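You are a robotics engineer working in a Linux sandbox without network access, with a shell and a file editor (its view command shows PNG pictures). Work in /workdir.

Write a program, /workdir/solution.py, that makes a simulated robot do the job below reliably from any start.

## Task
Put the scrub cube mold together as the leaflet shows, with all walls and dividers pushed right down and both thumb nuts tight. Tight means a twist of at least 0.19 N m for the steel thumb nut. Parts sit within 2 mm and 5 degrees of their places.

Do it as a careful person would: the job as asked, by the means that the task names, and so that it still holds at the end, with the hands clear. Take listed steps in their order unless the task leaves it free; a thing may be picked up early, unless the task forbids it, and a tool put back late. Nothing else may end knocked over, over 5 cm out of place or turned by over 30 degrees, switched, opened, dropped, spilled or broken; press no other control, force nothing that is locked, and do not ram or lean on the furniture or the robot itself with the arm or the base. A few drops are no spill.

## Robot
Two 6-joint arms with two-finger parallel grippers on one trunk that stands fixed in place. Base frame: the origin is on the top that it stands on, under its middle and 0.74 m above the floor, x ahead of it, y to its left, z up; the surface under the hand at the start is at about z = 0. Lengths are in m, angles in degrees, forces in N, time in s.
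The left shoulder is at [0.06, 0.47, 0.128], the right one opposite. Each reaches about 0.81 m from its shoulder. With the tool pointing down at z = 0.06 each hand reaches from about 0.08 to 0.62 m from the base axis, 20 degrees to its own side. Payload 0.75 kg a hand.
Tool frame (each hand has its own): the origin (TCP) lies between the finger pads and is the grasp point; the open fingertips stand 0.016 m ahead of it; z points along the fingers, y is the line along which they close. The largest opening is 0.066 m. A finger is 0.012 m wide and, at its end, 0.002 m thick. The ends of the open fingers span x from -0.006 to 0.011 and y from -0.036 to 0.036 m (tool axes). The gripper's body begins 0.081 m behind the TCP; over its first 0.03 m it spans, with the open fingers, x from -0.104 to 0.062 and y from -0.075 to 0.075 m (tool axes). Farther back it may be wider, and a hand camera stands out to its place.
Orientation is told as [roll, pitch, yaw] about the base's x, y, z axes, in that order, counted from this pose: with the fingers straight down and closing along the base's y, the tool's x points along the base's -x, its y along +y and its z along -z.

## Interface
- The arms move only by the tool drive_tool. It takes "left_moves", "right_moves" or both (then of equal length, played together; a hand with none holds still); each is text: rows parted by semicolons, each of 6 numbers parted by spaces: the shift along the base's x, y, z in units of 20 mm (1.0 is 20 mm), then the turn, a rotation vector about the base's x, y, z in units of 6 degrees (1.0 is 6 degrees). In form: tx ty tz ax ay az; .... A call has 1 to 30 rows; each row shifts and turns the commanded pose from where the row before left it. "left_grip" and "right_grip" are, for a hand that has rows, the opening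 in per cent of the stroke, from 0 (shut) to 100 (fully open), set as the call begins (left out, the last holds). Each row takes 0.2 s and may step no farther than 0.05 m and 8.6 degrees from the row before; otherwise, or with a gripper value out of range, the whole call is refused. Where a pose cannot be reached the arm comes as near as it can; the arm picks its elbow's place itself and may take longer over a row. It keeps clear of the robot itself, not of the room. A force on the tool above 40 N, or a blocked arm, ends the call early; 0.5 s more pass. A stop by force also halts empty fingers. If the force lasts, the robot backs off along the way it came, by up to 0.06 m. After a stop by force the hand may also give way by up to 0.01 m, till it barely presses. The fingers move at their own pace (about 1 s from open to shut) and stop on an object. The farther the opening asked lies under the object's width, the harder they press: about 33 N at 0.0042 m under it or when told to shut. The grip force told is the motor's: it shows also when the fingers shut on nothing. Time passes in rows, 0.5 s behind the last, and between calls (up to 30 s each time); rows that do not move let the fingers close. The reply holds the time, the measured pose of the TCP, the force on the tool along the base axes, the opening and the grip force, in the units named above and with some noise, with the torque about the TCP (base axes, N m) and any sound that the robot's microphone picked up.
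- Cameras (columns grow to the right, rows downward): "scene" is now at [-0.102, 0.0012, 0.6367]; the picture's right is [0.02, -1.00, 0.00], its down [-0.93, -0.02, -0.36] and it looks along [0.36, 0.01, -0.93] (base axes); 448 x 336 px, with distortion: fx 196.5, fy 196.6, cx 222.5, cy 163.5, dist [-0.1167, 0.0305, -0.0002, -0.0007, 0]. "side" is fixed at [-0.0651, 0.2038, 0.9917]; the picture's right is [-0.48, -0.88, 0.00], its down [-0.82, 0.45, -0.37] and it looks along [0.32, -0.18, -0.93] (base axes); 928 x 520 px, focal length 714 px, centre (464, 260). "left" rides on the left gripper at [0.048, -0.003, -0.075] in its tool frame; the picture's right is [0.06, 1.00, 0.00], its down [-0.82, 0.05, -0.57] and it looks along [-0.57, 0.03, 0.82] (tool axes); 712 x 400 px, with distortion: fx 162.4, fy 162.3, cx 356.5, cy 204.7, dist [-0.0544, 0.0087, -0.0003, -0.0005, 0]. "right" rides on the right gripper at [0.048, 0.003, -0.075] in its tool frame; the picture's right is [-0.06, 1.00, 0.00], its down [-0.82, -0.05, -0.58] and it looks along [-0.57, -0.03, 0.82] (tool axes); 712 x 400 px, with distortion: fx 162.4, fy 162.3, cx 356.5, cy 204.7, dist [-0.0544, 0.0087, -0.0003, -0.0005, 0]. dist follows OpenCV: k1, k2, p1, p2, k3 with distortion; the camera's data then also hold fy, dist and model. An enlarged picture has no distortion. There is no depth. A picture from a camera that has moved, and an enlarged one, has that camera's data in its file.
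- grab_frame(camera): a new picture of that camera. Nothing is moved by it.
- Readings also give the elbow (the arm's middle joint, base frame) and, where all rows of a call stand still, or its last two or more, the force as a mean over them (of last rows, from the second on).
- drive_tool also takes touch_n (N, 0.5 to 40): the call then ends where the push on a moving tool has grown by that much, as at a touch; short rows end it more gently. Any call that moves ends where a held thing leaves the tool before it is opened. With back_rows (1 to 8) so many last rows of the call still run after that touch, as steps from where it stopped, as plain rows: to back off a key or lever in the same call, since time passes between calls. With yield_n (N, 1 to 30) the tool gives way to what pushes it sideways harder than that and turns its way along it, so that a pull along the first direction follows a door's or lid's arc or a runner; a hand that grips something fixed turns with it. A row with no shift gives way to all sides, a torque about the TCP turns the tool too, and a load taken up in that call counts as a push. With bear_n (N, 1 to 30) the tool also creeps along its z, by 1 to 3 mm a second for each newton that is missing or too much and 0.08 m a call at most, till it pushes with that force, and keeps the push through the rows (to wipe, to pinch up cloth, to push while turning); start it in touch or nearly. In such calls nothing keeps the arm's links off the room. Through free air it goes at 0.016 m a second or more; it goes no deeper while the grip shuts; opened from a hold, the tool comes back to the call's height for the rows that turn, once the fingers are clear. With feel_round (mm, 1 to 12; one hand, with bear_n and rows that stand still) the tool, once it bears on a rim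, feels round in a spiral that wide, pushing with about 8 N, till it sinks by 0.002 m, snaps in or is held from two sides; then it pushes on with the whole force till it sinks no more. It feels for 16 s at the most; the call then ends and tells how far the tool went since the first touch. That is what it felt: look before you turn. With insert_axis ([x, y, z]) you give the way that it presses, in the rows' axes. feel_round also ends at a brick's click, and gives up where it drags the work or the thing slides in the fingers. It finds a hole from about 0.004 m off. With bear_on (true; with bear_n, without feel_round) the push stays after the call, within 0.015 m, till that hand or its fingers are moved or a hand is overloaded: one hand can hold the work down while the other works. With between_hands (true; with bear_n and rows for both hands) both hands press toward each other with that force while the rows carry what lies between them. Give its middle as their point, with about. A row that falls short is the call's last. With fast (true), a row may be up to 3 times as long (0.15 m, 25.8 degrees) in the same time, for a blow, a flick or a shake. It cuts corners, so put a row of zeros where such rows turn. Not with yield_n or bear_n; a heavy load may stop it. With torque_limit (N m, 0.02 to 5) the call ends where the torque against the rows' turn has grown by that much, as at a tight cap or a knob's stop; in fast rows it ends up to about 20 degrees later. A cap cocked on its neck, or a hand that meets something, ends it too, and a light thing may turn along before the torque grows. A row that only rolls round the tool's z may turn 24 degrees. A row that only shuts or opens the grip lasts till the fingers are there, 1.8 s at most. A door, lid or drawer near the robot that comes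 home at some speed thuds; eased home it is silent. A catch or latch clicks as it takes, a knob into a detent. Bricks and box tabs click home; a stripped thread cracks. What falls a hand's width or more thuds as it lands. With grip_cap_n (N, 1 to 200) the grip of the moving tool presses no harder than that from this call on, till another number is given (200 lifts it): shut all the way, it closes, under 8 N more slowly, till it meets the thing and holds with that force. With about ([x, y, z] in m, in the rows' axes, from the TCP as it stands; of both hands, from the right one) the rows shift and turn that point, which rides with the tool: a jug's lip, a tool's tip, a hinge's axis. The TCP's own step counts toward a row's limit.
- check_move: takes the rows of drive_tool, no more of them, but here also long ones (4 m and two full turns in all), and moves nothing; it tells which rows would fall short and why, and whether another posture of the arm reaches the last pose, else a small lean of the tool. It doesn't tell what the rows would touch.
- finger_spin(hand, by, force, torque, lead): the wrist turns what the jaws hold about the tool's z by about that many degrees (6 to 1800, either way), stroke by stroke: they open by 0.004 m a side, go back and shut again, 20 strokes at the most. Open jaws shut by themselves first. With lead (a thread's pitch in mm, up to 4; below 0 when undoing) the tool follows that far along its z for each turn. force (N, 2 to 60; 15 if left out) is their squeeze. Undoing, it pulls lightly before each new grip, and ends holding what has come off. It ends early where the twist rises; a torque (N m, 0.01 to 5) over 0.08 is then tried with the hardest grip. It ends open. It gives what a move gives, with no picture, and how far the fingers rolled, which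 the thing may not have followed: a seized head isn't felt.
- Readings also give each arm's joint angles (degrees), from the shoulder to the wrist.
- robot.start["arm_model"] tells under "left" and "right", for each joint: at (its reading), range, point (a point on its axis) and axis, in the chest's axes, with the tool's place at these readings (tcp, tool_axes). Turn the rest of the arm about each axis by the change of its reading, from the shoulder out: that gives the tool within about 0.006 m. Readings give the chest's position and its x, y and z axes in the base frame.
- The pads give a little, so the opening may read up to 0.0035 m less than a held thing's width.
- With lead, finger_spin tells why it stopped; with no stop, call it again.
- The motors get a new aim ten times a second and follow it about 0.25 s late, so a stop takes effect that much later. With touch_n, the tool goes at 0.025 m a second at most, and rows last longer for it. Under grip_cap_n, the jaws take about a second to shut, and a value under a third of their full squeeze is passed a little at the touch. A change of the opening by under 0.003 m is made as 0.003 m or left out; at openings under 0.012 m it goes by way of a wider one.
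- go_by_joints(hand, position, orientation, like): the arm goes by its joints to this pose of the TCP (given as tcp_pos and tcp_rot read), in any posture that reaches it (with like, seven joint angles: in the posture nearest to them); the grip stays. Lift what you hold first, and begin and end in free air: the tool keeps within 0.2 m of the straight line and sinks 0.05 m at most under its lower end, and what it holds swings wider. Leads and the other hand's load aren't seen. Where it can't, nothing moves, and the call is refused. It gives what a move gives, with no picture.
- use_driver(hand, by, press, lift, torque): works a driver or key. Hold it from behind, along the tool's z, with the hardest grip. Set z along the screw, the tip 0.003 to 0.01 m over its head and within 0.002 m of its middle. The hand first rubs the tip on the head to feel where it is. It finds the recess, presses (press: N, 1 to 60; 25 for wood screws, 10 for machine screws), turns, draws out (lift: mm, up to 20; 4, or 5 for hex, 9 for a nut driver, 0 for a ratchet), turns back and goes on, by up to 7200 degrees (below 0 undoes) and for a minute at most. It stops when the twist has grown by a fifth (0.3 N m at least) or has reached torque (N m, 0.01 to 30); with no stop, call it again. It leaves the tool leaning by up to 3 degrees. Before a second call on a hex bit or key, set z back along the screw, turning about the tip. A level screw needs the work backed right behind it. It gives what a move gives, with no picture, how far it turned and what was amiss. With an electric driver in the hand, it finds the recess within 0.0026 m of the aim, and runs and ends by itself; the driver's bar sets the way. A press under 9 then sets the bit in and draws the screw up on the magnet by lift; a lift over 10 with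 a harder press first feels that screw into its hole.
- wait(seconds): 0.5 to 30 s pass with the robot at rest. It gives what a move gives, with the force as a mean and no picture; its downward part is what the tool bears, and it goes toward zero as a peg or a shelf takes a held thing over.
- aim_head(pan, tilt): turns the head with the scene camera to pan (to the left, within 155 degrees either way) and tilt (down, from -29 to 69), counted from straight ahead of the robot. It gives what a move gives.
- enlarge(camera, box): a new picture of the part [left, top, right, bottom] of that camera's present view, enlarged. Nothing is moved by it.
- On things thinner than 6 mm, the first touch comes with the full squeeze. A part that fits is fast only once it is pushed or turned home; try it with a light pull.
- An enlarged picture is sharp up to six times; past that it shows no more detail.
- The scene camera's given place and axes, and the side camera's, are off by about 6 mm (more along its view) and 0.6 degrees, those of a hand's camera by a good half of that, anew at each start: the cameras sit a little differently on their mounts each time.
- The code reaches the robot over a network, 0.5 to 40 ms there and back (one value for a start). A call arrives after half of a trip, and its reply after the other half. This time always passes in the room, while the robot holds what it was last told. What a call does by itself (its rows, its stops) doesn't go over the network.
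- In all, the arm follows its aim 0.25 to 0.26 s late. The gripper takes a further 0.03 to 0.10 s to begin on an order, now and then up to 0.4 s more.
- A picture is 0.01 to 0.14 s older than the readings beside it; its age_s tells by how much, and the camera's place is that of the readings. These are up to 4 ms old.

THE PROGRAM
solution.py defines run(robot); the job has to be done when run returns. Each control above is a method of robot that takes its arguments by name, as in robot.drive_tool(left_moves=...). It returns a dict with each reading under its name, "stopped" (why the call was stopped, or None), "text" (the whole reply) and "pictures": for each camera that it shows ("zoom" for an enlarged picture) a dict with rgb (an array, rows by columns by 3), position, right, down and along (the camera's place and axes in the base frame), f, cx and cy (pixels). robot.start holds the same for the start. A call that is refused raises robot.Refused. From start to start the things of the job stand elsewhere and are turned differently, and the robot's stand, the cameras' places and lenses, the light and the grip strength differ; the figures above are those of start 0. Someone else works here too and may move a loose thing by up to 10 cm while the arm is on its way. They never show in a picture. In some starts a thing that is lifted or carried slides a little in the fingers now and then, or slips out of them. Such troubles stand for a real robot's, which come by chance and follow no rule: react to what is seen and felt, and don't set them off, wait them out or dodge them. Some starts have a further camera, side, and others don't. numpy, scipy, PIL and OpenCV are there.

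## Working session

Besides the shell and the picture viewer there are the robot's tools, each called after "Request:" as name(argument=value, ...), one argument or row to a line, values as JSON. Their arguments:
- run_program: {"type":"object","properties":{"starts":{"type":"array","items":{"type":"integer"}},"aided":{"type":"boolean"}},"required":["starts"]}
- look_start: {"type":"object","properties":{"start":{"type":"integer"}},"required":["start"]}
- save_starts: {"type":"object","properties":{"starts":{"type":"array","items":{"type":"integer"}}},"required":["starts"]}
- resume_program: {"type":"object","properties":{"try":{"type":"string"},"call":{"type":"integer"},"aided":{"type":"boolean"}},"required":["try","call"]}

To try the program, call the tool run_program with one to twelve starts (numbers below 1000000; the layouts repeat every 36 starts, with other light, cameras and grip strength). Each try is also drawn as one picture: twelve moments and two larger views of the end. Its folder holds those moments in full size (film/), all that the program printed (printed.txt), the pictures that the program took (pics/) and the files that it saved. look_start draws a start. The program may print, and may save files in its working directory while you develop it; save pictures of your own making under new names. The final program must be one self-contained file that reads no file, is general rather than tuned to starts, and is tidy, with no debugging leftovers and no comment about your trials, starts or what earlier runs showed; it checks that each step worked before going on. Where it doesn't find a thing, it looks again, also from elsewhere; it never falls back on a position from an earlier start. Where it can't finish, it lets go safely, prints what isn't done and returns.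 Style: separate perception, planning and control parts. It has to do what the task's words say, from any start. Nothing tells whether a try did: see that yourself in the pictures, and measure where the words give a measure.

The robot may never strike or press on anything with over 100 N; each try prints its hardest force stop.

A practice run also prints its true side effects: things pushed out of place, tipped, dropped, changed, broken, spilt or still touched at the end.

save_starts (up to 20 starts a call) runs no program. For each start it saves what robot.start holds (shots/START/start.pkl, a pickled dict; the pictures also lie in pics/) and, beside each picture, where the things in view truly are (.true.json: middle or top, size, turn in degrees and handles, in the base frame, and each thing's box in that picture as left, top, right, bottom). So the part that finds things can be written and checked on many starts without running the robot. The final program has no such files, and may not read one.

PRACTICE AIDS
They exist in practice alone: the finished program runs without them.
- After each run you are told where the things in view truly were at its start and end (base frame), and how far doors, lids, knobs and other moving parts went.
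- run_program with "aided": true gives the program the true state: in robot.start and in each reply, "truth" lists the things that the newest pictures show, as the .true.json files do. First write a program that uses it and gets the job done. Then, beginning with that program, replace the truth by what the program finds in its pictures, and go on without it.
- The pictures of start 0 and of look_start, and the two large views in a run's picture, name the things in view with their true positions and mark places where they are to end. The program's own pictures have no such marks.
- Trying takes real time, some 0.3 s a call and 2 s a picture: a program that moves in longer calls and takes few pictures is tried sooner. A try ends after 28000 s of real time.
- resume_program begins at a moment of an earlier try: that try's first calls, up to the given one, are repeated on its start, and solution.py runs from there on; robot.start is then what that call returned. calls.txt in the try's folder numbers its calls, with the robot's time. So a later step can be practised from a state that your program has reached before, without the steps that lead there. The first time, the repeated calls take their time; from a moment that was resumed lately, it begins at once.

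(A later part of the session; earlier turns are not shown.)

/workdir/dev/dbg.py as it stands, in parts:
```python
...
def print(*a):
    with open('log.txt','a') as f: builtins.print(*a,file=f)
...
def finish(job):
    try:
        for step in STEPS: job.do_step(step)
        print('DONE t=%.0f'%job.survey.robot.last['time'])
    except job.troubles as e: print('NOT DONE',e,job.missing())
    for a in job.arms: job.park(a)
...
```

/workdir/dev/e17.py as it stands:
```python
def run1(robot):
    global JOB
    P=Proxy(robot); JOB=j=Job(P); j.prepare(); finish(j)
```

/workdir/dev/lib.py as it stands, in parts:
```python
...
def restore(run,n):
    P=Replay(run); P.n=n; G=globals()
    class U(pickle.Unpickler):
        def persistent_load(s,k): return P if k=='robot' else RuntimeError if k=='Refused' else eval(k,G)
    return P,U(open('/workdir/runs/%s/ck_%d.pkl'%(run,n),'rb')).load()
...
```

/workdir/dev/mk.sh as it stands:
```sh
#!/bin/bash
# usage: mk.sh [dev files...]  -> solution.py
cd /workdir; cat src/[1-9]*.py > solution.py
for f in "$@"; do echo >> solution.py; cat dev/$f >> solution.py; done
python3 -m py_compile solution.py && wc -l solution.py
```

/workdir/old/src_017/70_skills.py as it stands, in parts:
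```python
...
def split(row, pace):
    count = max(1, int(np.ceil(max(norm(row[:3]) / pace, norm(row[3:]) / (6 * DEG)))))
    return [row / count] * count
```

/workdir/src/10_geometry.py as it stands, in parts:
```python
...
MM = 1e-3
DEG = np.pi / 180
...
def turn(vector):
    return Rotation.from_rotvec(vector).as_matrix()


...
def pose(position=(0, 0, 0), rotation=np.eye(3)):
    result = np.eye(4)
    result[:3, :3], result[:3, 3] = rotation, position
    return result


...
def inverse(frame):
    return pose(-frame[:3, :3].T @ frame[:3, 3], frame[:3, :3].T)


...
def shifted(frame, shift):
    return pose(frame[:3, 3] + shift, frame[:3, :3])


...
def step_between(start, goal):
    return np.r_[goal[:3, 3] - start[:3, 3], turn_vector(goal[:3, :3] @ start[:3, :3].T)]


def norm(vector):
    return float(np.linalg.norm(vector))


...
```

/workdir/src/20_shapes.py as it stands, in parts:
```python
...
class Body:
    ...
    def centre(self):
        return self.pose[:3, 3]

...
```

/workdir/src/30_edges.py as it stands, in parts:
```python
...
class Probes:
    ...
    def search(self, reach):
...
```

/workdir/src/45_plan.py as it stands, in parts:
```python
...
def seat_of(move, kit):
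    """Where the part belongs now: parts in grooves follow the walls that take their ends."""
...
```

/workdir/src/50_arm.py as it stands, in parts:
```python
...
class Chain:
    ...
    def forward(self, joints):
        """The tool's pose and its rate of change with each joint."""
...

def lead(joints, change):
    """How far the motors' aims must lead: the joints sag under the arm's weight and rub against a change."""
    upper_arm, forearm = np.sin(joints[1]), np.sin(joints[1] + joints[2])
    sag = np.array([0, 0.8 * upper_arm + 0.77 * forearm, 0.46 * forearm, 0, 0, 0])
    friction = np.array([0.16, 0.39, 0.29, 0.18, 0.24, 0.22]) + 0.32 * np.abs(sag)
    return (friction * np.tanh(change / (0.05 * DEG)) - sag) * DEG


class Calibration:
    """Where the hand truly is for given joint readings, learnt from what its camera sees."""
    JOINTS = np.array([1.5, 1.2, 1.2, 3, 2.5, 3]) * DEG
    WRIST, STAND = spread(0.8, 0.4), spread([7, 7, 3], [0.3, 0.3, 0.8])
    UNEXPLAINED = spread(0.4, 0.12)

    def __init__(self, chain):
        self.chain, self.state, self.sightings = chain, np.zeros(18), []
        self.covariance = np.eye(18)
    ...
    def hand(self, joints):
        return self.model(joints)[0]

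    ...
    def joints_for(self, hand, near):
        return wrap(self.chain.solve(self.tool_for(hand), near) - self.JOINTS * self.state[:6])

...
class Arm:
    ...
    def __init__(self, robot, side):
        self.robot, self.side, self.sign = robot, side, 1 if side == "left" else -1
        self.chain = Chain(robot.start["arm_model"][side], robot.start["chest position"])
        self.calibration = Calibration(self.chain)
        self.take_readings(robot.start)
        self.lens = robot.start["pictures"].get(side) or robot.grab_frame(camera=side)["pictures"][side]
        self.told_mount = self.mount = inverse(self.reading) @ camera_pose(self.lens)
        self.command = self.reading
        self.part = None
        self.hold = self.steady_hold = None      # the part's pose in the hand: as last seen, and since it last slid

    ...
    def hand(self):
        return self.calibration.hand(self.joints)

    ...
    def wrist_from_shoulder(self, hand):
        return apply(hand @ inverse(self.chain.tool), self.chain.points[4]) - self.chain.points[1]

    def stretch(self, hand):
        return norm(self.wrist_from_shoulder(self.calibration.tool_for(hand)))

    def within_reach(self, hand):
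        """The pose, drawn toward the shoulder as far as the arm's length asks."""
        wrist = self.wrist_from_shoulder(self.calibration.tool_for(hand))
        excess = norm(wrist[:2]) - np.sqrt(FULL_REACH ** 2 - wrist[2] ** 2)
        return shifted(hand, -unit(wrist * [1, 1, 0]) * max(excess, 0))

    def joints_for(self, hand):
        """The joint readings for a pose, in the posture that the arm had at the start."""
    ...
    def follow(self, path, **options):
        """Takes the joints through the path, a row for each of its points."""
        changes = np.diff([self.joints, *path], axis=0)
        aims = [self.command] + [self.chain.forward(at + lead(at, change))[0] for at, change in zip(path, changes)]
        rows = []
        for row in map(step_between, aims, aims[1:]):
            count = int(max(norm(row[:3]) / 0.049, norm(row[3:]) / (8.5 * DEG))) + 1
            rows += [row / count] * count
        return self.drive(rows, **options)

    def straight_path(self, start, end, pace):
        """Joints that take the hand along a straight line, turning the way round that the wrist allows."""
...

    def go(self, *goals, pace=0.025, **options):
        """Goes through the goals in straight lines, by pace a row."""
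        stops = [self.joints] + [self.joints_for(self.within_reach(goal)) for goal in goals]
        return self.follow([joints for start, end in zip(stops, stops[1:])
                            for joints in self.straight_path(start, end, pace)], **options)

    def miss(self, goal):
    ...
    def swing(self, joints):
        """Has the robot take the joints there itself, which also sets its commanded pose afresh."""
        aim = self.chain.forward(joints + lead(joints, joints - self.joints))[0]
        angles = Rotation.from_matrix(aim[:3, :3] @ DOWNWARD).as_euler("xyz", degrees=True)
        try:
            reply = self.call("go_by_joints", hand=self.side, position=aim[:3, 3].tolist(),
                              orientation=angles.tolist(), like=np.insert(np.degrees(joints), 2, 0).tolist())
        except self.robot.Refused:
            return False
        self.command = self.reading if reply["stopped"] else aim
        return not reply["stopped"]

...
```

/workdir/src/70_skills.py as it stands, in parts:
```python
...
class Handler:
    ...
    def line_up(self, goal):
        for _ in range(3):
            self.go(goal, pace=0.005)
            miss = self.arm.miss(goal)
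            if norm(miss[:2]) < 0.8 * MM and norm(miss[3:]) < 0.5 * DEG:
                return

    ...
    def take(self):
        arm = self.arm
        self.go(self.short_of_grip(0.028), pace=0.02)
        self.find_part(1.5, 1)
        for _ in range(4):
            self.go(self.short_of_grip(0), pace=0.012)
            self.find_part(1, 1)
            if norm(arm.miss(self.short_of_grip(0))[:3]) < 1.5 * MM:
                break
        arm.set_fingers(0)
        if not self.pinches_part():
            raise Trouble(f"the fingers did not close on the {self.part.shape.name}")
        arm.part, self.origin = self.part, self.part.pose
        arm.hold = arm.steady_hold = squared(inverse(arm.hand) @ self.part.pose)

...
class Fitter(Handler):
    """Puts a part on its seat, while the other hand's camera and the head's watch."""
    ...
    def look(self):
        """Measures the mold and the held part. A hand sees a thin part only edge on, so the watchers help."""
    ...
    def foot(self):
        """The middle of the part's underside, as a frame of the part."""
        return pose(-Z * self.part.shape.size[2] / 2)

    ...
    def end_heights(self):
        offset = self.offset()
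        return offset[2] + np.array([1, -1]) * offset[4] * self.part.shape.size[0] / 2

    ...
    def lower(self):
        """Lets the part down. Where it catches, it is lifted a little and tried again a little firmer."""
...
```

```bash
cd /workdir && cp -r src old/src_024 && sed -n '/checkpoint 777 /,/checkpoint 11[0-9][0-9] lower/p' runs/024_start26/log.txt | sed -e 's/#0 //g' -e 's/  */ /g' -e 's/\[ /[/g' | cut -c1-170 | tail -62
```

```text
 lowe 0 [1.21 -1.57 43.77 | 0.27 1.42 -0.23] c1371 F1,-2,4.7 0.92 v3 0.90 T [6.6 7.3 0.3] [-0.5 0.1] foot 71
 lowe 0 [1.20 -1.62 36.55 | -0.03 0.97 0.13] c1378 F12,-14,3.1 0.94 v3 #311 0.88 T [6.8 7.1 -0.6] [-0.9 0.7] foot 64
 lowe 0 [-0.82 0.23 32.71 | 0.46 2.06 -0.31] c1383 F-7,9,0.0 0.96 v3 0.90 T [6.2 7.3 -0.1] [-1.3 0.1] foot 59
 lowe 0 [0.63 -0.24 25.15 | 0.53 0.34 -0.19] c1389 F3,-3,4.0 #314 0.93 v3 0.90 T [6.6 6.9 -0.6] [-0.3 -0.9] foot 54
 lowe 0 [0.60 -0.27 21.70 | 0.09 0.40 -0.17] c1396 F10,-12,1.6 0.95 v3 0.90 T [6.3 7.8 -0.1] [-0.8 -0.4] foot 50
 lowe 0 [0.63 -0.27 22.17 | 0.16 0.25 -0.16] c1403 F9,-8,2.7 0.95 v3 0.90 T [6.3 7.1 -0.5] [-0.3 -0.6] foot 51
 lowe 1 [0.62 -0.35 19.82 | -0.13 0.04 -0.22] c1410 F10,-11,0.2 0.97 v3 0.89 T [6.5 8.1 0.1] [0.1 0.1] foot 49
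 lowe 0 [0.53 -0.36 14.20 | 0.01 0.40 -0.16] c1414 F1,1,5.1 0.96 v3 #315 0.90 T [6.6 7. -0.5] [-0.2 0.2] foot 43
 lowe 0 [0.66 -0.31 11.53 | -0.01 0.07 -0.23] c1418 F8,-8,3.3 0.93 v3 0.89 T [6.5 7. 0.1] [-0.9 0.1] foot 40
 lowe 0 [0.64 -0.42 7.22 | -0.16 -0.12 -0.20] c1422 F1,-1,4.8 #318 0.98 v3 0.89 T [6.6 7. -0.4] [-0.2 -0.6] foot 36
 lowe 0 [0.62 -0.46 0.05 | -0.21 -0.11 -0.18] c1429 F1,-1,9.1 0.98 v3 0.89 T [6.4 7.2 -0.5] [-0.5 -0.6] foot 29
 lowered t=1000
 #319 mold [-0.15 1.87 0.88 | 0.34 0.08 -0.19] 0.92 519
 insp [0.19 -1.33 0.34 | -0.15 -0.06 0.19] c1435 F9,-10,0.0 0.98 v3 #319 0.92 T [7. 6.8 -0.5] [-0.5 -0.5] foot 29
 SEATED #322 1.00 v3 [0.30 -0.14 -0.02 | 0.16 0.01 -0.07] [-0.02 -0.03] T [6.8 5.7 -0.1] [-0. -0.2] foot 29
== checkpoint 1437 short divider t=1005
MOVE short divider left [302. 116.] from [346. -109. 31.] yaw 90 roll -1 pitch -0 cost 5.6 lean 30
 way False 1.00
 #323 part [-5.22 -0.24 0.20 | 0.03 3.25 -0.11] 0.49 1.00 37
 #324 part [0.08 -0.42 -0.19 | -0.03 1.50 -0.05] 1.00 38
 #326 mold [1.44 -1.95 0.33 | -0.35 -0.20 0.45] 0.89 235
 carr [2.59 -0.51 69.30 | -0.91 -1.50 -0.38] c1453 F5,-11,0.0 0.98 v3 #326 0.89 T [5.2 8.1 -0.1] [0.2 0.6] foot 97
 hold [-1.50 -0.04 1.85 | 0.26 0.41 -0.02] w 0.002 stretch 0.416 [67. 10. 105. -34. 58. -100.]
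== checkpoint 1454 lower t=1028
 lowe 0 [1.98 -0.57 42.75 | 0.23 -1.67 0.19] c1457 F0,-2,4.8 0.93 v3 #327 0.93 T [5.2 7.9 0.5] [0. -0.] foot 70
 lowe 0 [1.35 0.06 35.25 | -0.04 -1.88 -0.09] c1463 F0,-2,4.2 0.92 v3 0.93 T [4.4 7.5 0. ] [-0.3 0.3] foot 62
 lowe 0 [0.90 0.04 32.57 | 0.34 -1.89 -0.07] c1469 F0,-0,4.0 #330 0.92 v3 0.94 T [4.9 8.2 -0.4] [0.3 -0.1] foot 60
 lowe 0 [0.73 -0.17 22.21 | 0.01 -0.34 0.06] c1474 F1,-2,4.9 0.96 v3 0.95 T [5.3 8.2 -0. ] [0.2 -0.3] foot 51
 lowe 0 [0.15 -0.02 19.20 | 0.31 -0.29 0.08] c1479 F0,-2,4.1 0.96 v3 0.96 T [4.8 8.2 -0. ] [0.1 -0.1] foot 48
 lowe 0 [0.59 -0.33 13.68 | -0.02 -0.56 -0.15] c1483 F0,2,3.3 0.98 v3 0.94 T [5.1 7.9 -0.2] [0.1 -0.5] foot 42
 lowe 0 [-0.27 0.20 10.50 | -0.17 0.57 -0.06] c1487 F-1,0,8.6 0.99 v3 #331 0.95 T [4.4 7.4 0.8] [0.3 0.4] foot 39
 lowe 0 [-0.31 0.47 10.43 | 0.15 0.52 -0.12] c1491 F-4,1,15.4 1.00 v3 0.95 T [4.3 8.1 0.8] [0.1 0.4] foot 39
 lowe 1 [-0.27 0.49 11.03 | 0.16 -0.06 -0.13] c1498 F-5,0,14.8 #334 1.00 v3 0.94 T [5.1 7.8 0.3] [0.5 0.1] foot 40
 lowe 2 [-0.15 0.15 10.66 | 0.10 0.13 0.15] c1504 F-1,-2,9.2 1.00 v3 0.94 T [4.6 8.6 0.5] [0.5 0.4] foot 40
 lowe 3 [-0.14 0.35 10.50 | -0.10 0.08 -0.14] c1509 F-4,1,14.8 1.00 v3 0.94 T [4.3 7.7 0.8] [0.8 0.8] foot 40
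 lowe 4 [-0.37 0.26 11.02 | 0.37 -0.05 -0.15] c1516 F-4,3,15.2 1.00 v3 0.94 T [4.9 7.7 0.1] [0.3 -0.1] foot 40
 lowe 5 [-0.10 0.14 10.39 | 0.16 0.30 0.10] c1521 F-2,-1,11.6 1.00 v3 #335 0.94 T [4.5 8. 0.8] [0. 0.7] foot 39
 lowe 6 [-0.42 0.35 10.96 | 0.16 0.08 -0.42] c1528 F-5,2,16.9 0.98 v3 0.94 T [4.9 7.8 0.2] [0.3 0.2] foot 40
 lowe 7 [-0.13 0.10 10.56 | 0.36 0.17 0.08] c1535 F-2,-3,13.3 #338 1.00 v3 0.94 T [5.2 7.5 0.6] [-0.3 0.5] foot 39
 lowe 8 [0.08 0.44 10.06 | 0.17 0.49 -0.06] c1542 F-3,2,13.0 1.00 v3 0.92 T [4.7 8.1 0. ] [0.5 0.6] foot 39
 lowe 9 [-0.34 0.65 11.32 | 0.24 -0.16 -0.19] c1549 F-5,2,18.0 1.00 v3 0.94 T [4.9 8.2 -0.3] [-0.1 -0.5] foot 40
 lowe 10 [-0.09 0.39 10.33 | 0.12 0.36 0.45] c1556 F-2,-2,14.8 0.99 v3 0.94 T [4.3 7.9 -0.2] [0.1 0.5] foot 39
 lowe 11 [-0.27 0.56 10.35 | 0.30 0.46 -0.38] c1563 F-4,2,17.1 1.00 v3 #339 0.95 T [5.3 8. -0. ] [0.3 0.7] foot 39
 lowe 12 [-0.22 0.55 10.59 | 0.28 0.07 0.05] c1570 F-4,0,15.1 1.00 v3 0.94 T [5.1 8.2 0.8] [-0. 0.7] foot 39
 lowe 13 [0.05 0.62 9.85 | 0.30 0.69 0.03] c1575 F-2,-1,14.5 #342 1.00 v3 0.94 T [4.6 8.2 0.6] [0.1 1.1] foot 38
 lowe 14 [-0.33 0.49 10.33 | 0.07 0.41 -0.39] c1582 F-7,6,18.5 1.00 v3 0.93 T [4.9 8.3 0. ] [0.2 0.8] foot 39
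Looking afresh: the short divider does not go in.
== checkpoint 1582 clear t=1088
== checkpoint 1586 afresh t=1094
SURVEY short divider 1 c1588..1593 rest 0.92 0.64 0.54
 FOUND #343 1.00 [304. 115. 51.] yaw -180 roll -0 pitch 0 T [5.4 7.4 0.3] [0.6 0.1] foot 29
 TRUE [([0.309, 0.087, 0.051], -180.0, 0), ([0.309, 0.157, 0.051], 0.0, 0), ([0.309, 0.122, 0.051], 0.0, 0)]
== checkpoint 1593 short divider t=1094
MOVE short divider left [303. 115.] from [304. 115. 51.] yaw -180 roll -0 pitch 0 cost -499.9 lean 0
 way False 1.00
 hold [-1.10 0.00 -1.64 | -0.00 0.15 -0.00] w 0.002 stretch 0.455 [55. 20. 94. -2. 67. 52.]
== checkpoint 1601 lower t=1103
 lowe 0 [-0.17 0.37 0.08 | 0.19 0.09 -0.37] c1604 F-2,1,2.3 1.00 v3 0.90 T [5.5 7.9 -0.1] [-0.1 -0.2] foot 29
 lowered t=1103
 insp [-0.34 -0.37 -0.39 | 0.02 0.03 0.00] c1610 F-8,10,-2.6 1.00 v3 0.89 T [5.7 7.6 -0.1] [0.1 -0.2] foot 29
 SEATED #349 0.99 v3 [-0.03 0.01 0.01 | -0.09 -0.00 -0.04] [0.01 0.02] T [6. 8. -0.5] [-0.3 -0.6] foot 29
DONE t=1108
```

```bash
cd /workdir && grep -n -B12 -A26 "mold is not where" runs/024_start26/log.txt | sed -e 's/#0 //g' -e 's/  */ /g' -e 's/\[ /[/g' | cut -c1-190
```

```text
295- lowe 6 [-0.27 0.89 33.44 | -1.14 -1.72 0.37] c938 F-4,4,14.1 #223 0.91 v3 #220 0.98 T [4.3 8.4 0.4] [-0. 0.8] foot 61
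296- lowe 7 [-0.58 -0.02 34.30 | -1.12 -0.88 -0.61] c945 F-3,7,14.7 0.90 v3 0.98 T [4.4 8.7 0.3] [-0.9 0.5] foot 62
297- lowe 8 [0.93 0.03 33.81 | -1.06 -1.32 -0.43] c950 F-4,11,14.4 0.91 v3 0.98 T [3.6 8.7 -0.1] [-0.9 0.7] foot 61
298- lowe 9 [-0.34 0.62 33.65 | -1.47 -1.42 0.00] c957 F-6,7,18.4 0.92 v3 0.97 T [4.2 8.6 0.1] [-0.6 0.8] foot 61
299- lowe 10 [-0.22 0.09 34.36 | -0.78 -0.95 -0.28] c963 F-2,3,15.2 0.92 v3 0.98 T [3.5 9. 0.4] [-0.7 1.6] foot 62
300- lowe 11 [-0.46 -0.21 33.64 | -1.39 -1.40 -0.79] c970 F-4,10,15.2 0.93 v3 0.97 T [4.2 9. 0.2] [-0.5 0.9] foot 61
301- lowe 12 [-0.54 -0.04 34.07 | -1.17 -1.05 -0.29] c976 F-5,5,14.9 #227 0.92 v3 #224 0.97 T [4.3 9. 0.6] [-0.5 0.6] foot 62
302- lowe 13 [0.97 0.39 33.79 | -0.62 -1.51 0.33] c981 F-2,3,12.5 0.90 v3 0.98 T [3.5 8.2 0.1] [-0.5 1.7] foot 61
303- #230 hold [-0.15 -0.50 -0.30 | 0.71 0.48 1.60] 0.92 0.91 94
304- lowe 14 [-0.36 0.92 33.53 | -1.78 -1.46 0.16] c988 F-6,7,16.9 #230 0.92 v3 0.97 T [4.3 8.3 0.2] [-0.4 0.8] foot 61
305-Trying again: the short divider does not go in.
306- #231 mold FAILED [0.00 0.00 0.00 | 0.00 0.00 0.00] 0.00 0.00 2
307:Looking afresh: the mold is not where it was.
308-== checkpoint 996 clear t=759
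309- STOP 999 drive_tool stopped in row 7 (left hand): the force on the tool passed its limit at 42 N (the readings are from after the stop); the commanded pose is now the measured one
310- SOUND 1001 heard thud
311-== checkpoint 1004 afresh t=778
312-SURVEY short divider 3 c1006..1077 rest 0.86 0.86 0.83 0.83 0.82
313- FOUND #232 0.94 [293. -105. 31.] yaw 90 roll 5 pitch 0 T [8.3 4.2 0. ] [0.2 -0.1] foot 9
314- TRUE [([0.325, -0.141, 0.026], -90.0, 82), ([0.301, -0.101, 0.031], -90.0, 5), ([0.349, -0.101, 0.031], -90.0, 5)]
315-== checkpoint 1077 short divider t=786
316-MOVE short divider left [303. 151.] from [293. -105. 31.] yaw 90 roll 5 pitch 0 cost 2.5 lean 20
317- way False 0.96
318- #233 part [-1.11 -3.32 -0.22 | 0.20 1.27 -0.10] 0.96 36
319- #236 hold [-0.03 0.51 2.49 | 10.03 0.13 0.31] 0.80 0.81 0.83 0.65 0.83 0.85 17
320- #239 hold [0.61 0.05 -2.94 | 0.35 -10.81 0.12] 0.48 0.97 100
321- carr [-3.18 -0.48 67.38 | -0.57 8.98 0.18] c1094 F4,-10,-0.8 #239 0.97 v3 0.90 T [4.1 7.9 0.1] [-0.4 -0.4] foot 87
322- hold [-2.11 -0.05 1.52 | 0.26 0.31 -0.01] w 0.002 stretch 0.407 [60. 6. 107. -21. 59. -113.]
323-== checkpoint 1095 lower t=812
324- lowe 0 [-0.23 0.33 43.68 | 0.24 -1.47 0.04] c1098 F-4,7,-0.5 #242 0.97 v3 0.92 T [5.5 7.1 0.7] [-0. 0.4] foot 71
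325- lowe 0 [-0.20 0.94 33.41 | 0.12 -1.53 0.21] c1103 F-0,1,3.4 0.93 v3 #243 0.93 T [4.6 8.2 0.2] [0.5 0.9] foot 61
326- lowe 0 [-0.70 0.99 34.69 | 0.12 -0.32 0.07] c1109 F-2,4,11.6 0.92 v3 0.92 T [5.2 7.5 0.3] [-0.4 0.1] foot 63
327- lowe 1 [-0.95 1.00 35.46 | 0.29 -0.94 -0.46] c1115 F-0,-1,9.7 0.89 v3 0.94 T [4.7 7.5 -0.5] [0.4 -0.5] foot 64
328- lowe 2 [0.28 -0.01 32.89 | 0.49 -1.08 0.12] c1120 F1,-2,4.0 0.96 v3 0.94 T [5.1 7.6 0.2] [0.3 0.1] foot 61
329- lowe 3 [0.25 0.05 28.52 | -0.31 -1.87 -0.06] c1126 F1,-1,4.1 0.92 v3 0.91 T [4.7 7.9 0.6] [0.3 -0.2] foot 56
330- lowe 0 [0.13 0.11 21.48 | 0.11 -0.23 0.04] c1131 F1,-1,4.3 #246 0.93 v3 0.94 T [5.2 7.9 0.6] [-0.2 0.4] foot 50
331- lowe 0 [0.35 0.21 18.29 | 0.01 -0.15 -0.09] c1136 F0,-1,5.6 0.92 v3 #247 0.94 T [4.5 7.9 -0.3] [-0.2 0.6] foot 47
332- lowe 0 [0.26 -0.04 12.24 | 0.06 -0.16 -0.05] c1140 F1,-2,4.7 0.93 v3 0.93 T [4.4 7.5 -0.4] [-0.4 0.6] foot 41
333- lowe 0 [0.40 -0.09 7.04 | 0.04 -0.08 -0.02] c1144 F1,-2,4.2 0.94 v3 0.94 T [4.4 7.7 0. ] [0.1 0. ] foot 36
```

```bash
cd /workdir && cat > /tmp/t.py <<'EOF'
exec(open('/workdir/dev/lib.py').read())
import re
for f in sorted(glob.glob('/workdir/runs/02[24]*/log.txt')):
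    o=[];cur=None
    for l in open(f):
        m=re.search(r'stretch ([\d.]+)',l)
        if m: cur=[float(m[1]),0]; o.append(cur)
        m=re.search(r' F(-?\d+),(-?\d+),',l)
        if m and cur and l.split()[0]=='lowe': cur[1]=max(cur[1],round(np.hypot(int(m[1]),int(m[2]))))
    print(f.split('/')[3],' '.join('%d:%d'%(a*1000,b) for a,b in sorted(o)))
P,j=restore('024_start26',996); h=j.handlers[0]; a=h.arm
g=h.origin@inverse(a.hold); print(a.hand[:3,3],h.origin[:3,3],[a.stretch(shifted(g,Z*z)) for z in (0,.03,.06,.1,.13)])
p=a.chain.points; print(norm(p[2]-p[1])+norm(p[4]-p[2]))
EOF
python3 /tmp/t.py; sed -n 990,1004p runs/024_start26/calls.txt
```

```text
022_start1 423:6 442:4 451:6 455:2 467:1 484:1 546:3 553:9 560:21 561:21 562:21 574:23
022_start10 404:4 412:2 422:2 506:6 513:5 518:10 562:23
022_start12 407:2 416:8 436:2 448:2 448:8 521:13 528:2 540:9 559:20 561:19 564:10
022_start13 409:7 413:9 426:2 431:2 440:3 443:3 516:4 523:4 537:7 559:20 561:22 563:12
022_start2 403:2 419:8 433:2 439:4 451:1 520:3 529:11 547:18 563:21 568:20 571:11
022_start26 411:2 416:17 423:13 441:5 464:6 464:7 465:4 465:5 514:5 520:3 522:6 573:25 576:25
022_start3 412:4 414:4 434:3 435:3 444:3 519:4 527:3 538:11 556:21 560:20 565:21
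022_start9 409:4 412:2 434:3 435:5 447:1 517:3 525:5 536:6 562:21 565:21 570:14
024_start10 387:7 391:4 403:8 411:2 421:2 430:8 465:10 490:9 491:8 498:14 509:15 513:5 529:9 581:25
024_start26 382:12 397:5 407:8 416:9 417:2 429:4 433:4 455:2 500:11 515:5 522:9 533:16 544:18 577:30 580:28
024_start42 441:10 464:3 548:9
024_start47 410:8 421:2 437:1 438:3 442:13 449:2 525:7 531:4 542:9 557:23 564:22 569:22
024_start59 412:2 412:5 436:1 438:7 446:2 519:6 525:4 539:16 556:19 559:21 565:17
024_start69 439:7 464:4 550:11
024_start70 416:4 417:5 436:2 441:10 451:2 462:8 523:10 536:14 543:21 560:24 568:23 571:22
[0.3  0.12 0.13] [ 0.25 -0.11  0.03] [0.42392054738370333, 0.42206442179315323, 0.42233650303174, 0.42599817995589184, 0.4311660874596037]
0.6058560839810949
990 754.8 s drive_tool
991 754.8 s enlarge
992 755.0 s enlarge
993 756.3 s drive_tool
994 756.3 s enlarge
995 758.8 s drive_tool
996 758.8 s enlarge
997 763.8 s drive_tool
998 768.6 s drive_tool
999 770.5 s drive_tool
1000 771.2 s go_by_joints
1001 772.1 s drive_tool
1002 773.6 s drive_tool
1003 776.8 s go_by_joints
1004 778.2 s drive_tool
```

```bash
cd /workdir && cat > /tmp/t.py <<'EOF'
exec(open('/workdir/dev/lib.py').read())
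np.set_printoptions(precision=3)
P,j=restore('024_start26',996); h=j.handlers[0]; a=h.arm
g=h.origin@inverse(a.hold); print(a.side,a.hand,h.origin,a.hold,h.grip,g,sep='\n'); print(a.wrist_from_shoulder(g),a.chain.points,a.chain.tool)
print(np.degrees(a.joints),np.degrees(a.joints_for(g)),np.degrees(a.joints_for(h.origin@h.grip)), a.stretch(h.origin@h.grip))
EOF
python3 /tmp/t.py; grep -n MOVE runs/024_start26/log.txt
```

```text
left
[[ 0.271 -0.001  0.962  0.298]
 [ 0.004 -1.    -0.002  0.117]
 [ 0.962  0.004 -0.271  0.128]
 [ 0.     0.     0.     1.   ]]
[[-0.    -1.     0.007  0.25 ]
 [ 1.    -0.     0.001 -0.107]
 [-0.001  0.007  1.     0.031]
 [ 0.     0.     0.     1.   ]]
[[-0.239  0.     0.971 -0.007]
 [ 0.003  1.     0.     0.   ]
 [-0.971  0.003 -0.239  0.009]
 [ 0.     0.     0.     1.   ]]
[[-0.94   0.    -0.342  0.   ]
 [ 0.     1.     0.     0.   ]
 [ 0.342  0.    -0.94   0.019]
 [ 0.     0.     0.     1.   ]]
[[ 0.007 -1.    -0.004  0.25 ]
 [-0.238  0.002 -0.971 -0.1  ]
 [ 0.971  0.008 -0.238  0.04 ]
 [ 0.     0.     0.     1.   ]]
[ 0.191 -0.376 -0.041] [[0.06  0.47  0.08 ]
 [0.06  0.47  0.128]
 [0.077 0.457 0.433]
 [0.225 0.347 0.511]
 [0.299 0.292 0.55 ]
 [0.298 0.293 0.445]] [[-1.     0.002 -0.009  0.297]
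 [ 0.002  1.     0.007  0.294]
 [ 0.009  0.006 -1.     0.35 ]
 [ 0.     0.     0.     1.   ]]
[ 82.285  17.315 118.906 -87.194  73.825 -47.897] [ 62.697  39.484 102.608 137.059  44.562  22.619] [ 69.061  43.68   59.504   6.281  58.966 153.505] 0.5532393283141991
20:MOVE long wall left [365. 118.] from [364. 350.  29.] yaw -90 roll -0 pitch -0  cost 0.1 lean 0
38:MOVE long wall left [237. 117.] from [426. 350.  29.] yaw -90 roll -0 pitch -0  cost 0.1 lean 0
55:MOVE short wall left [300. 192.] from [215. 434.  27.] yaw -118 roll 0 pitch -0  cost 2.6 lean 10
75:MOVE short wall left [301.  43.] from [301. 350.  27.] yaw -90 roll -0 pitch -0  cost 0.1 lean 0
97:MOVE thumb nut left [235. 135.] from [426.  82.  21.] yaw 0 roll 2 pitch 3  cost 0.1 lean 0
137:MOVE thumb nut left [369.  99.] from [420. 143.  22.] yaw 0 roll -0 pitch 3  cost 0.1 lean 0
172:MOVE long divider right [283. 117.] from [ 386. -108.   31.] yaw 90 roll 2 pitch -0  cost 4.6 lean 25
194:MOVE long divider right [319. 117.] from [ 432. -108.   31.] yaw 90 roll 2 pitch -0  cost 6.1 lean 30
216:MOVE short divider left [302. 117.] from [ 253. -108.   31.] yaw 90 roll -2 pitch -0  cost 2.3 lean 20
316:MOVE short divider left [303. 151.] from [ 293. -105.   31.] yaw 90 roll 5 pitch 0  cost 2.5 lean 20
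347:MOVE short divider left [302.  81.] from [ 320. -147.   24.] yaw 91 roll -88 pitch -10 OFFER cost 0.2 lean 0
414:MOVE short divider left [302. 116.] from [ 346. -109.   31.] yaw 90 roll -1 pitch -0  cost 5.6 lean 30
451:MOVE short divider left [303. 115.] from [304. 115.  51.] yaw -180 roll -0 pitch 0  cost -499.9 lean 0
```

```bash
cd /workdir && sed -n 216,294p runs/024_start26/log.txt | sed -e 's/#0 //g' -e 's/  */ /g' -e 's/\[ /[/g' | sed -e 's/\] \[.*foot.*/]/' | cut -c1-120
```

```text
MOVE short divider left [302. 117.] from [253. -108. 31.] yaw 90 roll -2 pitch -0 cost 2.3 lean 20
 way False 0.96
 #135 part [-3.67 0.93 -0.11 | -0.01 0.95 -0.14] 0.81 45
 carr [-1.06 1.55 70.13 | -0.48 -1.50 -0.15] c657 F7,-11,0.0 0.99 v3 0.91 T [5.9 7.8 -0.3]
 hold [0.86 -0.22 -0.72 | 0.28 0.61 0.10] w 0.002 stretch 0.433 [63. 11. 100. -21. 62. -111.]
== checkpoint 658 lower t=586
 lowe 0 [-0.03 1.12 44.74 | 0.12 -1.60 0.02] c661 F0,-1,4.3 0.94 v3 0.92 T [5.8 7.2 0.2]
 lowe 0 [-0.01 0.74 35.65 | -0.05 -1.70 0.22] c666 F0,-1,5.3 0.93 v3 0.91 T [5.8 8.1 0.3]
 lowe 0 [-0.54 0.69 33.31 | 0.06 -1.81 0.08] c671 F-1,2,4.8 0.95 v3 0.92 T [5.1 8. -0.2]
 lowe 0 [-0.52 0.78 32.68 | 0.11 -2.21 -0.01] c676 F-1,-1,8.8 0.94 v3 #139 0.91 T [4.8 8.1 0.4]
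 #142 hold [0.29 0.10 0.62 | 0.31 1.52 -0.10] 0.91 0.93 87
 lowe 1 [-0.43 0.18 31.29 | -0.05 -2.44 -0.32] c681 F1,-1,2.5 #142 0.93 v3 0.91 T [4.8 7.5 -0.2]
 lowe 2 [-0.96 0.95 32.34 | 0.35 -1.38 0.14] c688 F-0,-1,8.5 0.95 v2 0.92 T [4.8 8. 0.7]
 #145 hold [-0.13 0.13 0.59 | 0.46 2.00 0.06] 0.89 0.90 0.91 0.36 81
 lowe 3 [-0.05 0.71 32.02 | -0.33 -3.39 -0.06] c693 F1,0,7.2 #145 0.91 v3 0.92 T [5.2 8.3 -0.1]
 lowe 4 [-0.60 1.14 33.38 | 0.20 -2.20 0.30] c700 F-0,-1,6.4 0.91 v3 0.92 T [4.8 8.4 -0.1]
 #148 hold [-0.34 0.17 0.89 | 0.25 4.03 -0.32] 0.89 0.93 82
 lowe 5 [0.20 0.03 31.36 | -0.19 -4.87 0.18] c706 F-1,3,6.9 #148 0.93 v3 0.91 T [4.4 7.6 -0.2]
 lowe 6 [-0.09 0.79 32.00 | 0.09 -2.80 -0.15] c713 F-1,4,7.2 1.00 v2 #149 0.88 T [5.7 8.1 -0.8]
 lowe 7 [-0.72 1.06 31.37 | -0.01 -1.58 0.50] c720 F-3,-0,9.3 #151 0.94 v2 0.92 T [5.6 8.3 -0.3]
 #154 hold [0.13 0.19 0.36 | 0.41 3.84 -0.13] 0.89 0.92 0.92 0.37 75
 lowe 8 [-0.02 0.30 29.94 | -0.54 -5.36 -0.25] c726 F-1,1,8.9 #154 0.92 v3 0.91 T [4.8 8.2 -0.8]
 #157 hold [-0.33 0.11 0.49 | 0.63 2.97 0.17] 0.90 0.91 0.91 0.46 81
 lowe 9 [-0.36 0.66 31.08 | -0.29 -4.68 -0.21] c732 F-1,0,9.3 #157 0.91 v3 0.94 T [4.6 8.4 -1. ]
 #160 hold [-0.12 0.21 -0.58 | 0.17 2.67 -0.57] 0.91 0.91 69
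 lowe 10 [0.49 -0.13 30.76 | 0.26 -4.17 0.16] c739 F2,-2,5.2 #160 0.91 v3 0.93 T [4.6 8.3 -1.5]
 #163 hold [-0.40 0.21 1.11 | 0.72 2.55 0.07] 0.91 0.91 83
 lowe 11 [-0.38 0.42 32.32 | -0.76 -4.14 -0.11] c746 F-1,2,10.4 #163 0.91 v3 0.93 T [4.5 7.5 -1.3]
 #167 hold [-0.29 0.17 0.17 | 0.45 2.44 -0.28] 0.88 0.87 0.90 0.90 86
 lowe 12 [-0.32 0.49 32.59 | -0.04 -4.10 0.01] c753 F-2,2,9.6 #167 0.90 v3 #164 0.93 T [4.6 8.4 -1.5]
 #170 hold [-0.30 0.14 0.36 | 0.42 3.51 -0.12] 0.90 0.89 84
 lowe 13 [0.93 1.06 32.89 | -0.09 -4.78 0.65] c759 F-2,-0,9.3 #170 0.90 v3 0.92 T [4.5 8.2 -0.9]
 #173 hold [-0.46 0.04 0.41 | 0.87 2.71 0.74] 0.91 0.92 90
 lowe 14 [-0.16 0.63 32.69 | -0.62 -4.30 -0.17] c766 F-3,2,10.4 #173 0.92 v3 0.94 T [4.4 7.9 -1.8]
Trying again: the short divider does not go in.
 #174 mold [1.44 -2.38 0.56 | -0.54 -0.17 0.46] 0.95 164
 carr [-0.52 -1.07 67.96 | -0.28 -1.92 -0.71] c776 F-1,8,-0.4 0.93 v3 #174 0.95 T [4. 7.1 -1. ]
 hold [0.61 -0.05 -4.90 | 0.04 -29.80 0.25] w 0.002 stretch 0.382 [76. 12. 113. -61. 59. -71.]
== checkpoint 777 lower t=649
 #176 hold [1.69 -0.06 -2.11 | -0.01 1.11 -0.03] 0.89 0.97 30
 lowe 0 [-1.22 1.44 41.64 | 0.29 -2.31 -0.04] c780 F0,-2,3.6 #176 0.97 v2 0.92 T [2.9 7.7 0.3]
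 lowe 0 [-0.07 3.40 35.57 | 0.38 -1.86 -0.24] c787 F-1,-2,4.2 0.97 v2 0.92 T [3.2 7.9 0.3]
 #180 hold [-0.78 0.10 2.10 | 0.64 -0.19 0.36] 0.91 0.90 107
 lowe 0 [-0.66 2.02 36.81 | -0.30 -1.07 0.53] c794 F-4,2,9.5 #180 0.91 v3 #177 0.93 T [3.8 7.7 -1.1]
 lowe 1 [-0.83 2.66 35.51 | 0.38 -0.53 0.65] c801 F-3,1,9.9 0.92 v3 0.95 T [4.7 8.1 0.1]
 lowe 2 [-0.92 0.73 35.39 | 0.03 -1.08 -0.45] c807 F-3,2,10.1 0.93 v3 0.94 T [4.6 8.2 -0.7]
 #183 hold [0.28 -0.13 -0.16 | 0.75 -1.10 1.43] 0.93 0.93 96
 lowe 3 [-0.22 2.32 35.27 | 0.05 -0.78 0.84] c812 F-4,0,10.0 #183 0.93 v3 0.91 T [4.2 7.9 -0.4]
 #186 hold [0.31 -0.34 -0.22 | 0.72 -1.37 1.76] 0.93 0.92 102
 lowe 4 [-0.86 2.87 35.34 | 0.37 -1.22 0.46] c817 F-6,5,12.8 #186 0.93 v3 0.93 T [4.6 8.3 -0.5]
 lowe 5 [-0.72 -0.11 32.50 | -0.07 -2.81 -0.68] c823 F-2,1,8.7 0.90 v3 0.93 T [3.9 8.5 -0.6]
 #190 hold [-0.60 0.07 1.45 | 0.84 3.44 -0.05] 0.89 0.89 0.90 0.45 90
 lowe 0 [-0.01 0.44 32.32 | -0.56 -3.85 -0.40] c830 F-3,5,10.2 #190 0.90 v3 #187 0.94 T [4.2 8.3 -1.5]
 lowe 1 [-0.32 0.51 32.85 | 0.22 -2.48 -0.28] c837 F-3,1,8.9 0.91 v3 0.94 T [4.3 8.2 -1. ]
 #193 hold [-0.44 -0.02 -0.86 | 0.12 2.35 -0.64] 0.87 0.88 0.87 0.87 89
 lowe 2 [-0.20 0.36 31.98 | -0.04 -2.81 -0.27] c842 F-2,-0,8.3 #193 0.88 v3 0.95 T [4.5 8. -0.1]
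 lowe 3 [-0.27 0.24 31.93 | -0.53 -2.78 -0.36] c847 F-2,2,8.2 0.89 v3 0.94 T [4.3 8.2 0. ]
 #196 hold [-0.38 0.09 1.22 | 0.48 1.89 -0.70] 0.93 0.92 86
 lowe 4 [0.22 0.19 33.02 | -0.53 -3.62 -0.32] c852 F-4,2,8.8 #196 0.93 v3 0.94 T [4.4 8.2 -1.3]
 #199 hold [-0.48 0.11 0.44 | 0.18 2.68 -1.48] 0.91 0.90 84
 lowe 5 [0.29 0.23 32.26 | -0.35 -4.10 -0.46] c857 F-0,3,7.2 #199 0.91 v3 0.94 T [4.3 8.1 -1.4]
 lowe 6 [-0.33 0.52 32.34 | -0.19 -2.18 -0.39] c864 F-4,1,8.9 #202 0.94 v2 #200 0.94 T [4.2 8.7 -0.6]
 #204 hold [0.23 -0.24 -3.13 | 0.02 0.60 -0.32] 0.85 0.97 33
 lowe 7 [-1.55 1.50 28.89 | -0.08 -1.71 1.14] c871 F-3,0,8.3 #204 0.97 v2 0.95 T [3.1 8.6 1.8]
 #207 hold [-1.27 -0.06 2.40 | 0.55 5.34 0.36] 0.75 0.89 0.89 0.36 85
 lowe 0 [0.42 1.15 30.69 | 0.03 -4.97 0.54] c878 F-1,1,11.5 #207 0.89 v3 0.92 T [3.9 8.5 0.2]
 lowe 1 [-0.96 0.24 34.34 | 0.03 -2.75 -0.47] c884 F-2,4,7.1 0.85 v3 0.94 T [3.5 8.8 -1.5]
 #210 hold [-1.08 -0.23 -1.08 | 0.19 1.45 -0.41] 0.91 0.90 88
 lowe 2 [0.45 0.84 32.60 | 0.55 -2.94 0.12] c889 F1,0,6.4 #210 0.91 v3 0.95 T [3.6 8.3 0.3]
 #212 hold [1.28 -0.49 -3.59 | 0.31 -0.74 0.81] 0.90 0.91 0.97 39
 lowe 3 [-3.11 1.17 27.31 | -0.23 -0.65 0.83] c896 F-1,2,8.1 #212 0.97 v2 0.96 T [2. 8.8 4.5]
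 #216 hold [-1.01 -0.02 5.20 | 0.47 5.94 0.23] 0.56 0.85 0.81 0.35 100
 lowe 0 [0.01 0.31 32.05 | -0.03 -5.46 -0.25] c903 F0,2,11.3 #216 0.85 v3 #213 0.98 T [3.5 7.9 -1.3]
 lowe 1 [-0.20 0.13 33.27 | 0.01 -1.56 -0.59] c908 F0,1,6.7 0.92 v3 0.98 T [3.5 8.9 0.3]
 #219 hold [-0.15 -0.18 -0.05 | 0.21 1.66 -0.57] 0.91 0.89 87
 lowe 2 [-0.07 0.17 31.72 | 0.22 -3.30 0.23] c914 F0,2,6.2 #219 0.91 v3 0.98 T [4. 8.8 0.1]
 lowe 3 [-0.28 0.07 32.07 | -0.58 -3.06 -0.06] c921 F-2,7,7.9 0.90 v3 0.98 T [3.8 8.2 -0.5]
 lowe 4 [-0.54 0.30 33.77 | -0.39 -1.60 0.03] c926 F-3,2,9.2 0.93 v3 0.97 T [3.9 8.4 0.1]
 lowe 5 [0.62 0.12 33.84 | -0.94 -1.17 -0.01] c931 F-4,10,12.9 0.93 v3 0.98 T [4.4 8.7 0. ]
```

```bash
cd /workdir && python3 - <<'EOF'
import re
def sub(f,a,b):
    s=open(f).read(); assert s.count(a)==1,(f,a,s.count(a)); open(f,'w').write(s.replace(a,b))
f='src/50_arm.py'
s=open(f).read()
a=s.index('def lead('); b=s.index('class Calibration')
s=s[:a]+'''class Lead:
    """How far the motors' aims must lead: the joints sag under the arm's weight and rub against a change."""
    FRICTION = np.array([0.16, 0.39, 0.29, 0.18, 0.24, 0.22]) * DEG

    def __init__(self):
        self.learnt = np.zeros((2, 6))      # what has been lacking hereabouts: in any case, and in the sense of a change

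    @staticmethod
    def cases(change):
        return np.array([np.ones(6), np.tanh(change / (0.05 * DEG))])

    def aim(self, joints, change):
        upper_arm, forearm = np.sin(joints[1]), np.sin(joints[1] + joints[2])
        sag = np.array([0, 0.8 * upper_arm + 0.77 * forearm, 0.46 * forearm, 0, 0, 0]) * DEG
        return joints + ((self.learnt + [-sag, self.FRICTION + 0.32 * np.abs(sag)]) * self.cases(change)).sum(0)

    def learn(self, change, miss):
        self.learnt = np.clip(self.learnt + 0.3 * self.cases(change) * miss, -self.FRICTION, 1.5 * self.FRICTION)

    def forget(self, change):
        self.learnt *= np.exp(-(change / (6 * DEG)) ** 2)


'''+s[b:]
open(f,'w').write(s)
sub(f,"self.calibration = Calibration(self.chain)","self.calibration, self.lead = Calibration(self.chain), Lead()")
sub(f,"""        aims = [self.command] + [self.chain.forward(at + lead(at, change))[0] for at, change in zip(path, changes)]
""","""        self.lead.forget(changes.sum(0))
        aims = [self.command] + [self.chain.forward(joints)[0] for joints in map(self.lead.aim, path, changes)]
""")
sub(f,"""        aim = self.chain.forward(joints + lead(joints, joints - self.joints))[0]
""","""        self.lead.forget(joints - self.joints)
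        aim = self.chain.forward(self.lead.aim(joints, joints - self.joints))[0]
""")
sub(f,'''    def go(self, *goals, pace=0.025, **options):
        """Goes through the goals in straight lines, by pace a row."""
        stops = [self.joints] + [self.joints_for(self.within_reach(goal)) for goal in goals]
        return self.follow([joints for start, end in zip(stops, stops[1:])
                            for joints in self.straight_path(start, end, pace)], **options)
''','''    def go(self, *goals, pace=0.025, free=False, **options):
        """Goes through the goals in straight lines, by pace a row. What a free move misses by is learnt."""
        stops = [self.joints] + [self.joints_for(self.within_reach(goal)) for goal in goals]
        stopped = self.follow([joints for start, end in zip(stops, stops[1:])
                               for joints in self.straight_path(start, end, pace)], **options)
        if free and not stopped:
            self.lead.learn(stops[-1] - stops[-2], stops[-1] - self.joints)
        return stopped
''')
f='src/70_skills.py'
sub(f,'''        for _ in range(3):
            self.go(goal, pace=0.005)
            miss = self.arm.miss(goal)
            if norm(miss[:2]) < 0.8 * MM and norm(miss[3:]) < 0.5 * DEG:''','''        for _ in range(4):
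            self.go(goal, pace=0.005, free=True)
            miss = self.arm.miss(goal)
            if norm(miss[:3] * [1, 1, 0.5]) < 0.8 * MM and norm(miss[3:]) < 0.5 * DEG:''')
EOF
cat >> dev/dbg.py <<'EOF'
_restore=restore
def restore(*a):
    P,j=_restore(*a)
    for arm in j.arms:
        if not hasattr(arm,'lead'): arm.lead=Lead()
        if not hasattr(arm,'failed_grips'): arm.failed_grips=[]
    return P,j
EOF
cat > dev/e22.py <<'EOF'
def at(s,h,y=0,swing=0,x=0,dip=1.4):
    half=s.part.shape.size[0]/2; d=np.sign(s.arm.hold[0,0])*dip*MM
    aim=pose((x*MM,y*MM,h*MM),turn([0,d/half,swing*MM/half]))
    return seat_of(s.move,s.kit)@s.foot()@aim@inverse(s.arm.hold@s.foot())
def wig(s,h0,h1,A,mode,n=16,per=2):
    low=np.sign(s.arm.hold[0,0]); G=[]
    for t in np.linspace(0,1,n+1)[1:]:
        w=A*np.sin(2*np.pi*per*t)
        G.append(at(s,h0+(h1-h0)*t,*{'y':(w,0),'low':(w/2,low*w/2),'high':(w/2,-low*w/2)}[mode]))
    s.go(*G,pace=.02)
def plain(s):
    s.go(at(s,35.4),pace=.003); s.line_up(at(s,35.4)); s.go(at(s,31),pace=.003)
def sweep(A,m1,m2,**k):
    def f(s): wig(s,37.6,35,A,m1,**k); wig(s,35,31,A,m2,**k)
    return f
STR={'plain':plain,'y2':sweep(2,'y','y'),'yh2':sweep(2,'y','high'),'lh3.5':sweep(3.5,'low','high'),'yh3.5':sweep(3.5,'y','high')}
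NT=30
def trials(s):
    rng=np.random.default_rng(1); a=s.arm
    s.look()
    for k in range(NT):
        name=list(STR)[k%len(STR)]; h0=a.hold; b0=s.kit.base.centre.copy()
        s.go(at(s,47,*rng.normal(size=3)*2),pace=.006)
        s.line_up(at(s,42)); s.line_up(at(s,38.9))
        STR[name](s); s.look()
        e=s.end_heights()/MM
        print('TRIAL',name,'OK' if e.max()<34 else 'no',e,'swivel %.1f'%(step_between(h0,a.hold)[4]/DEG),'learnt',np.degrees(a.lead.learnt[:,1:3]).ravel())
        s.go(shifted(a.hand,Z*.012),pace=.004)
        if abs(step_between(inverse(s.grip),a.hold)[4])>20*DEG: break
    raise ZeroDivisionError
def run1(robot):
    global JOB
    P,j=restore(robot,*(('024_start10',580) if robot.start['time']<560 else ('024_start26',658))); JOB=j
    Fitter.lower=trials
    try:
        if P.n==658: j.handlers[0].lower()
        else: finish(j)
    except ZeroDivisionError: pass
EOF
dev/mk.sh dbg.py e17.py e22.py
```

```text
2039 solution.py
```

Request:
resume_program(
  try="024_start10",
  call=580,
  aided=true,
)

```text
start 10: the program ran to its end; ended at 934 s after 375 calls; force stops 0; side effects: mould cross0 is still touched; picture: runs/030_start10/film.png
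truly, at the start (base frame, m): long mold wall middle [0.432, 0.357, 0.029], turned -90.0 degrees; short mold wall middle [0.307, 0.357, 0.027], turned -90.0 degrees; long divider middle [0.391, -0.1, 0.031], turned -90.0 degrees; long mold wall middle [0.37, 0.357, 0.029], turned -90.0 degrees; short mold wall middle [0.209, 0.401, 0.027], turned -132.0 degrees; long divider middle [0.436, -0.1, 0.031], turned -90.0 degrees; short divider middle [0.258, -0.1, 0.031], turned -90.0 degrees; short divider middle [0.303, -0.1, 0.031], turned -90.0 degrees; short divider middle [0.346, -0.1, 0.031], turned -90.0 degrees; steel thumb nut middle [0.419, 0.074, 0.017], turned -65.0 degrees; steel thumb nut middle [0.44, 0.204, 0.017], turned -38.0 degrees; mold base middle [0.307, 0.125, 0.043], turned -90.0 degrees; mold parts board middle [0.337, 0.125, 0.011], turned -90.0 degrees; mold leaflet middle [0.57, 0.125, 0.133], turned -90.0 degrees
truly, at the end (base frame, m): long mold wall middle [0.244, 0.125, 0.045], turned 90.0 degrees; short mold wall middle [0.308, 0.199, 0.047], turned 0.0 degrees; long divider middle [0.325, 0.124, 0.051], turned -91.0 degrees; long mold wall middle [0.371, 0.124, 0.045], turned -90.0 degrees; short mold wall middle [0.307, 0.05, 0.047], turned 180.0 degrees; long divider middle [0.29, 0.125, 0.051], turned -91.0 degrees; short divider middle [0.307, 0.089, 0.092], turned -1.0 degrees; short divider middle [0.303, -0.101, 0.031], turned -90.0 degrees; short divider middle [0.346, -0.101, 0.031], turned -90.0 degrees; steel thumb nut middle [0.374, 0.106, 0.073], turned 153.0 degrees; steel thumb nut middle [0.242, 0.142, 0.073], turned -5.0 degrees; mold base middle [0.308, 0.124, 0.043], turned -90.0 degrees; mold parts board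 middle [0.337, 0.124, 0.011], turned -90.0 degrees; mold leaflet middle [0.57, 0.125, 0.133], turned -90.0 degrees
```

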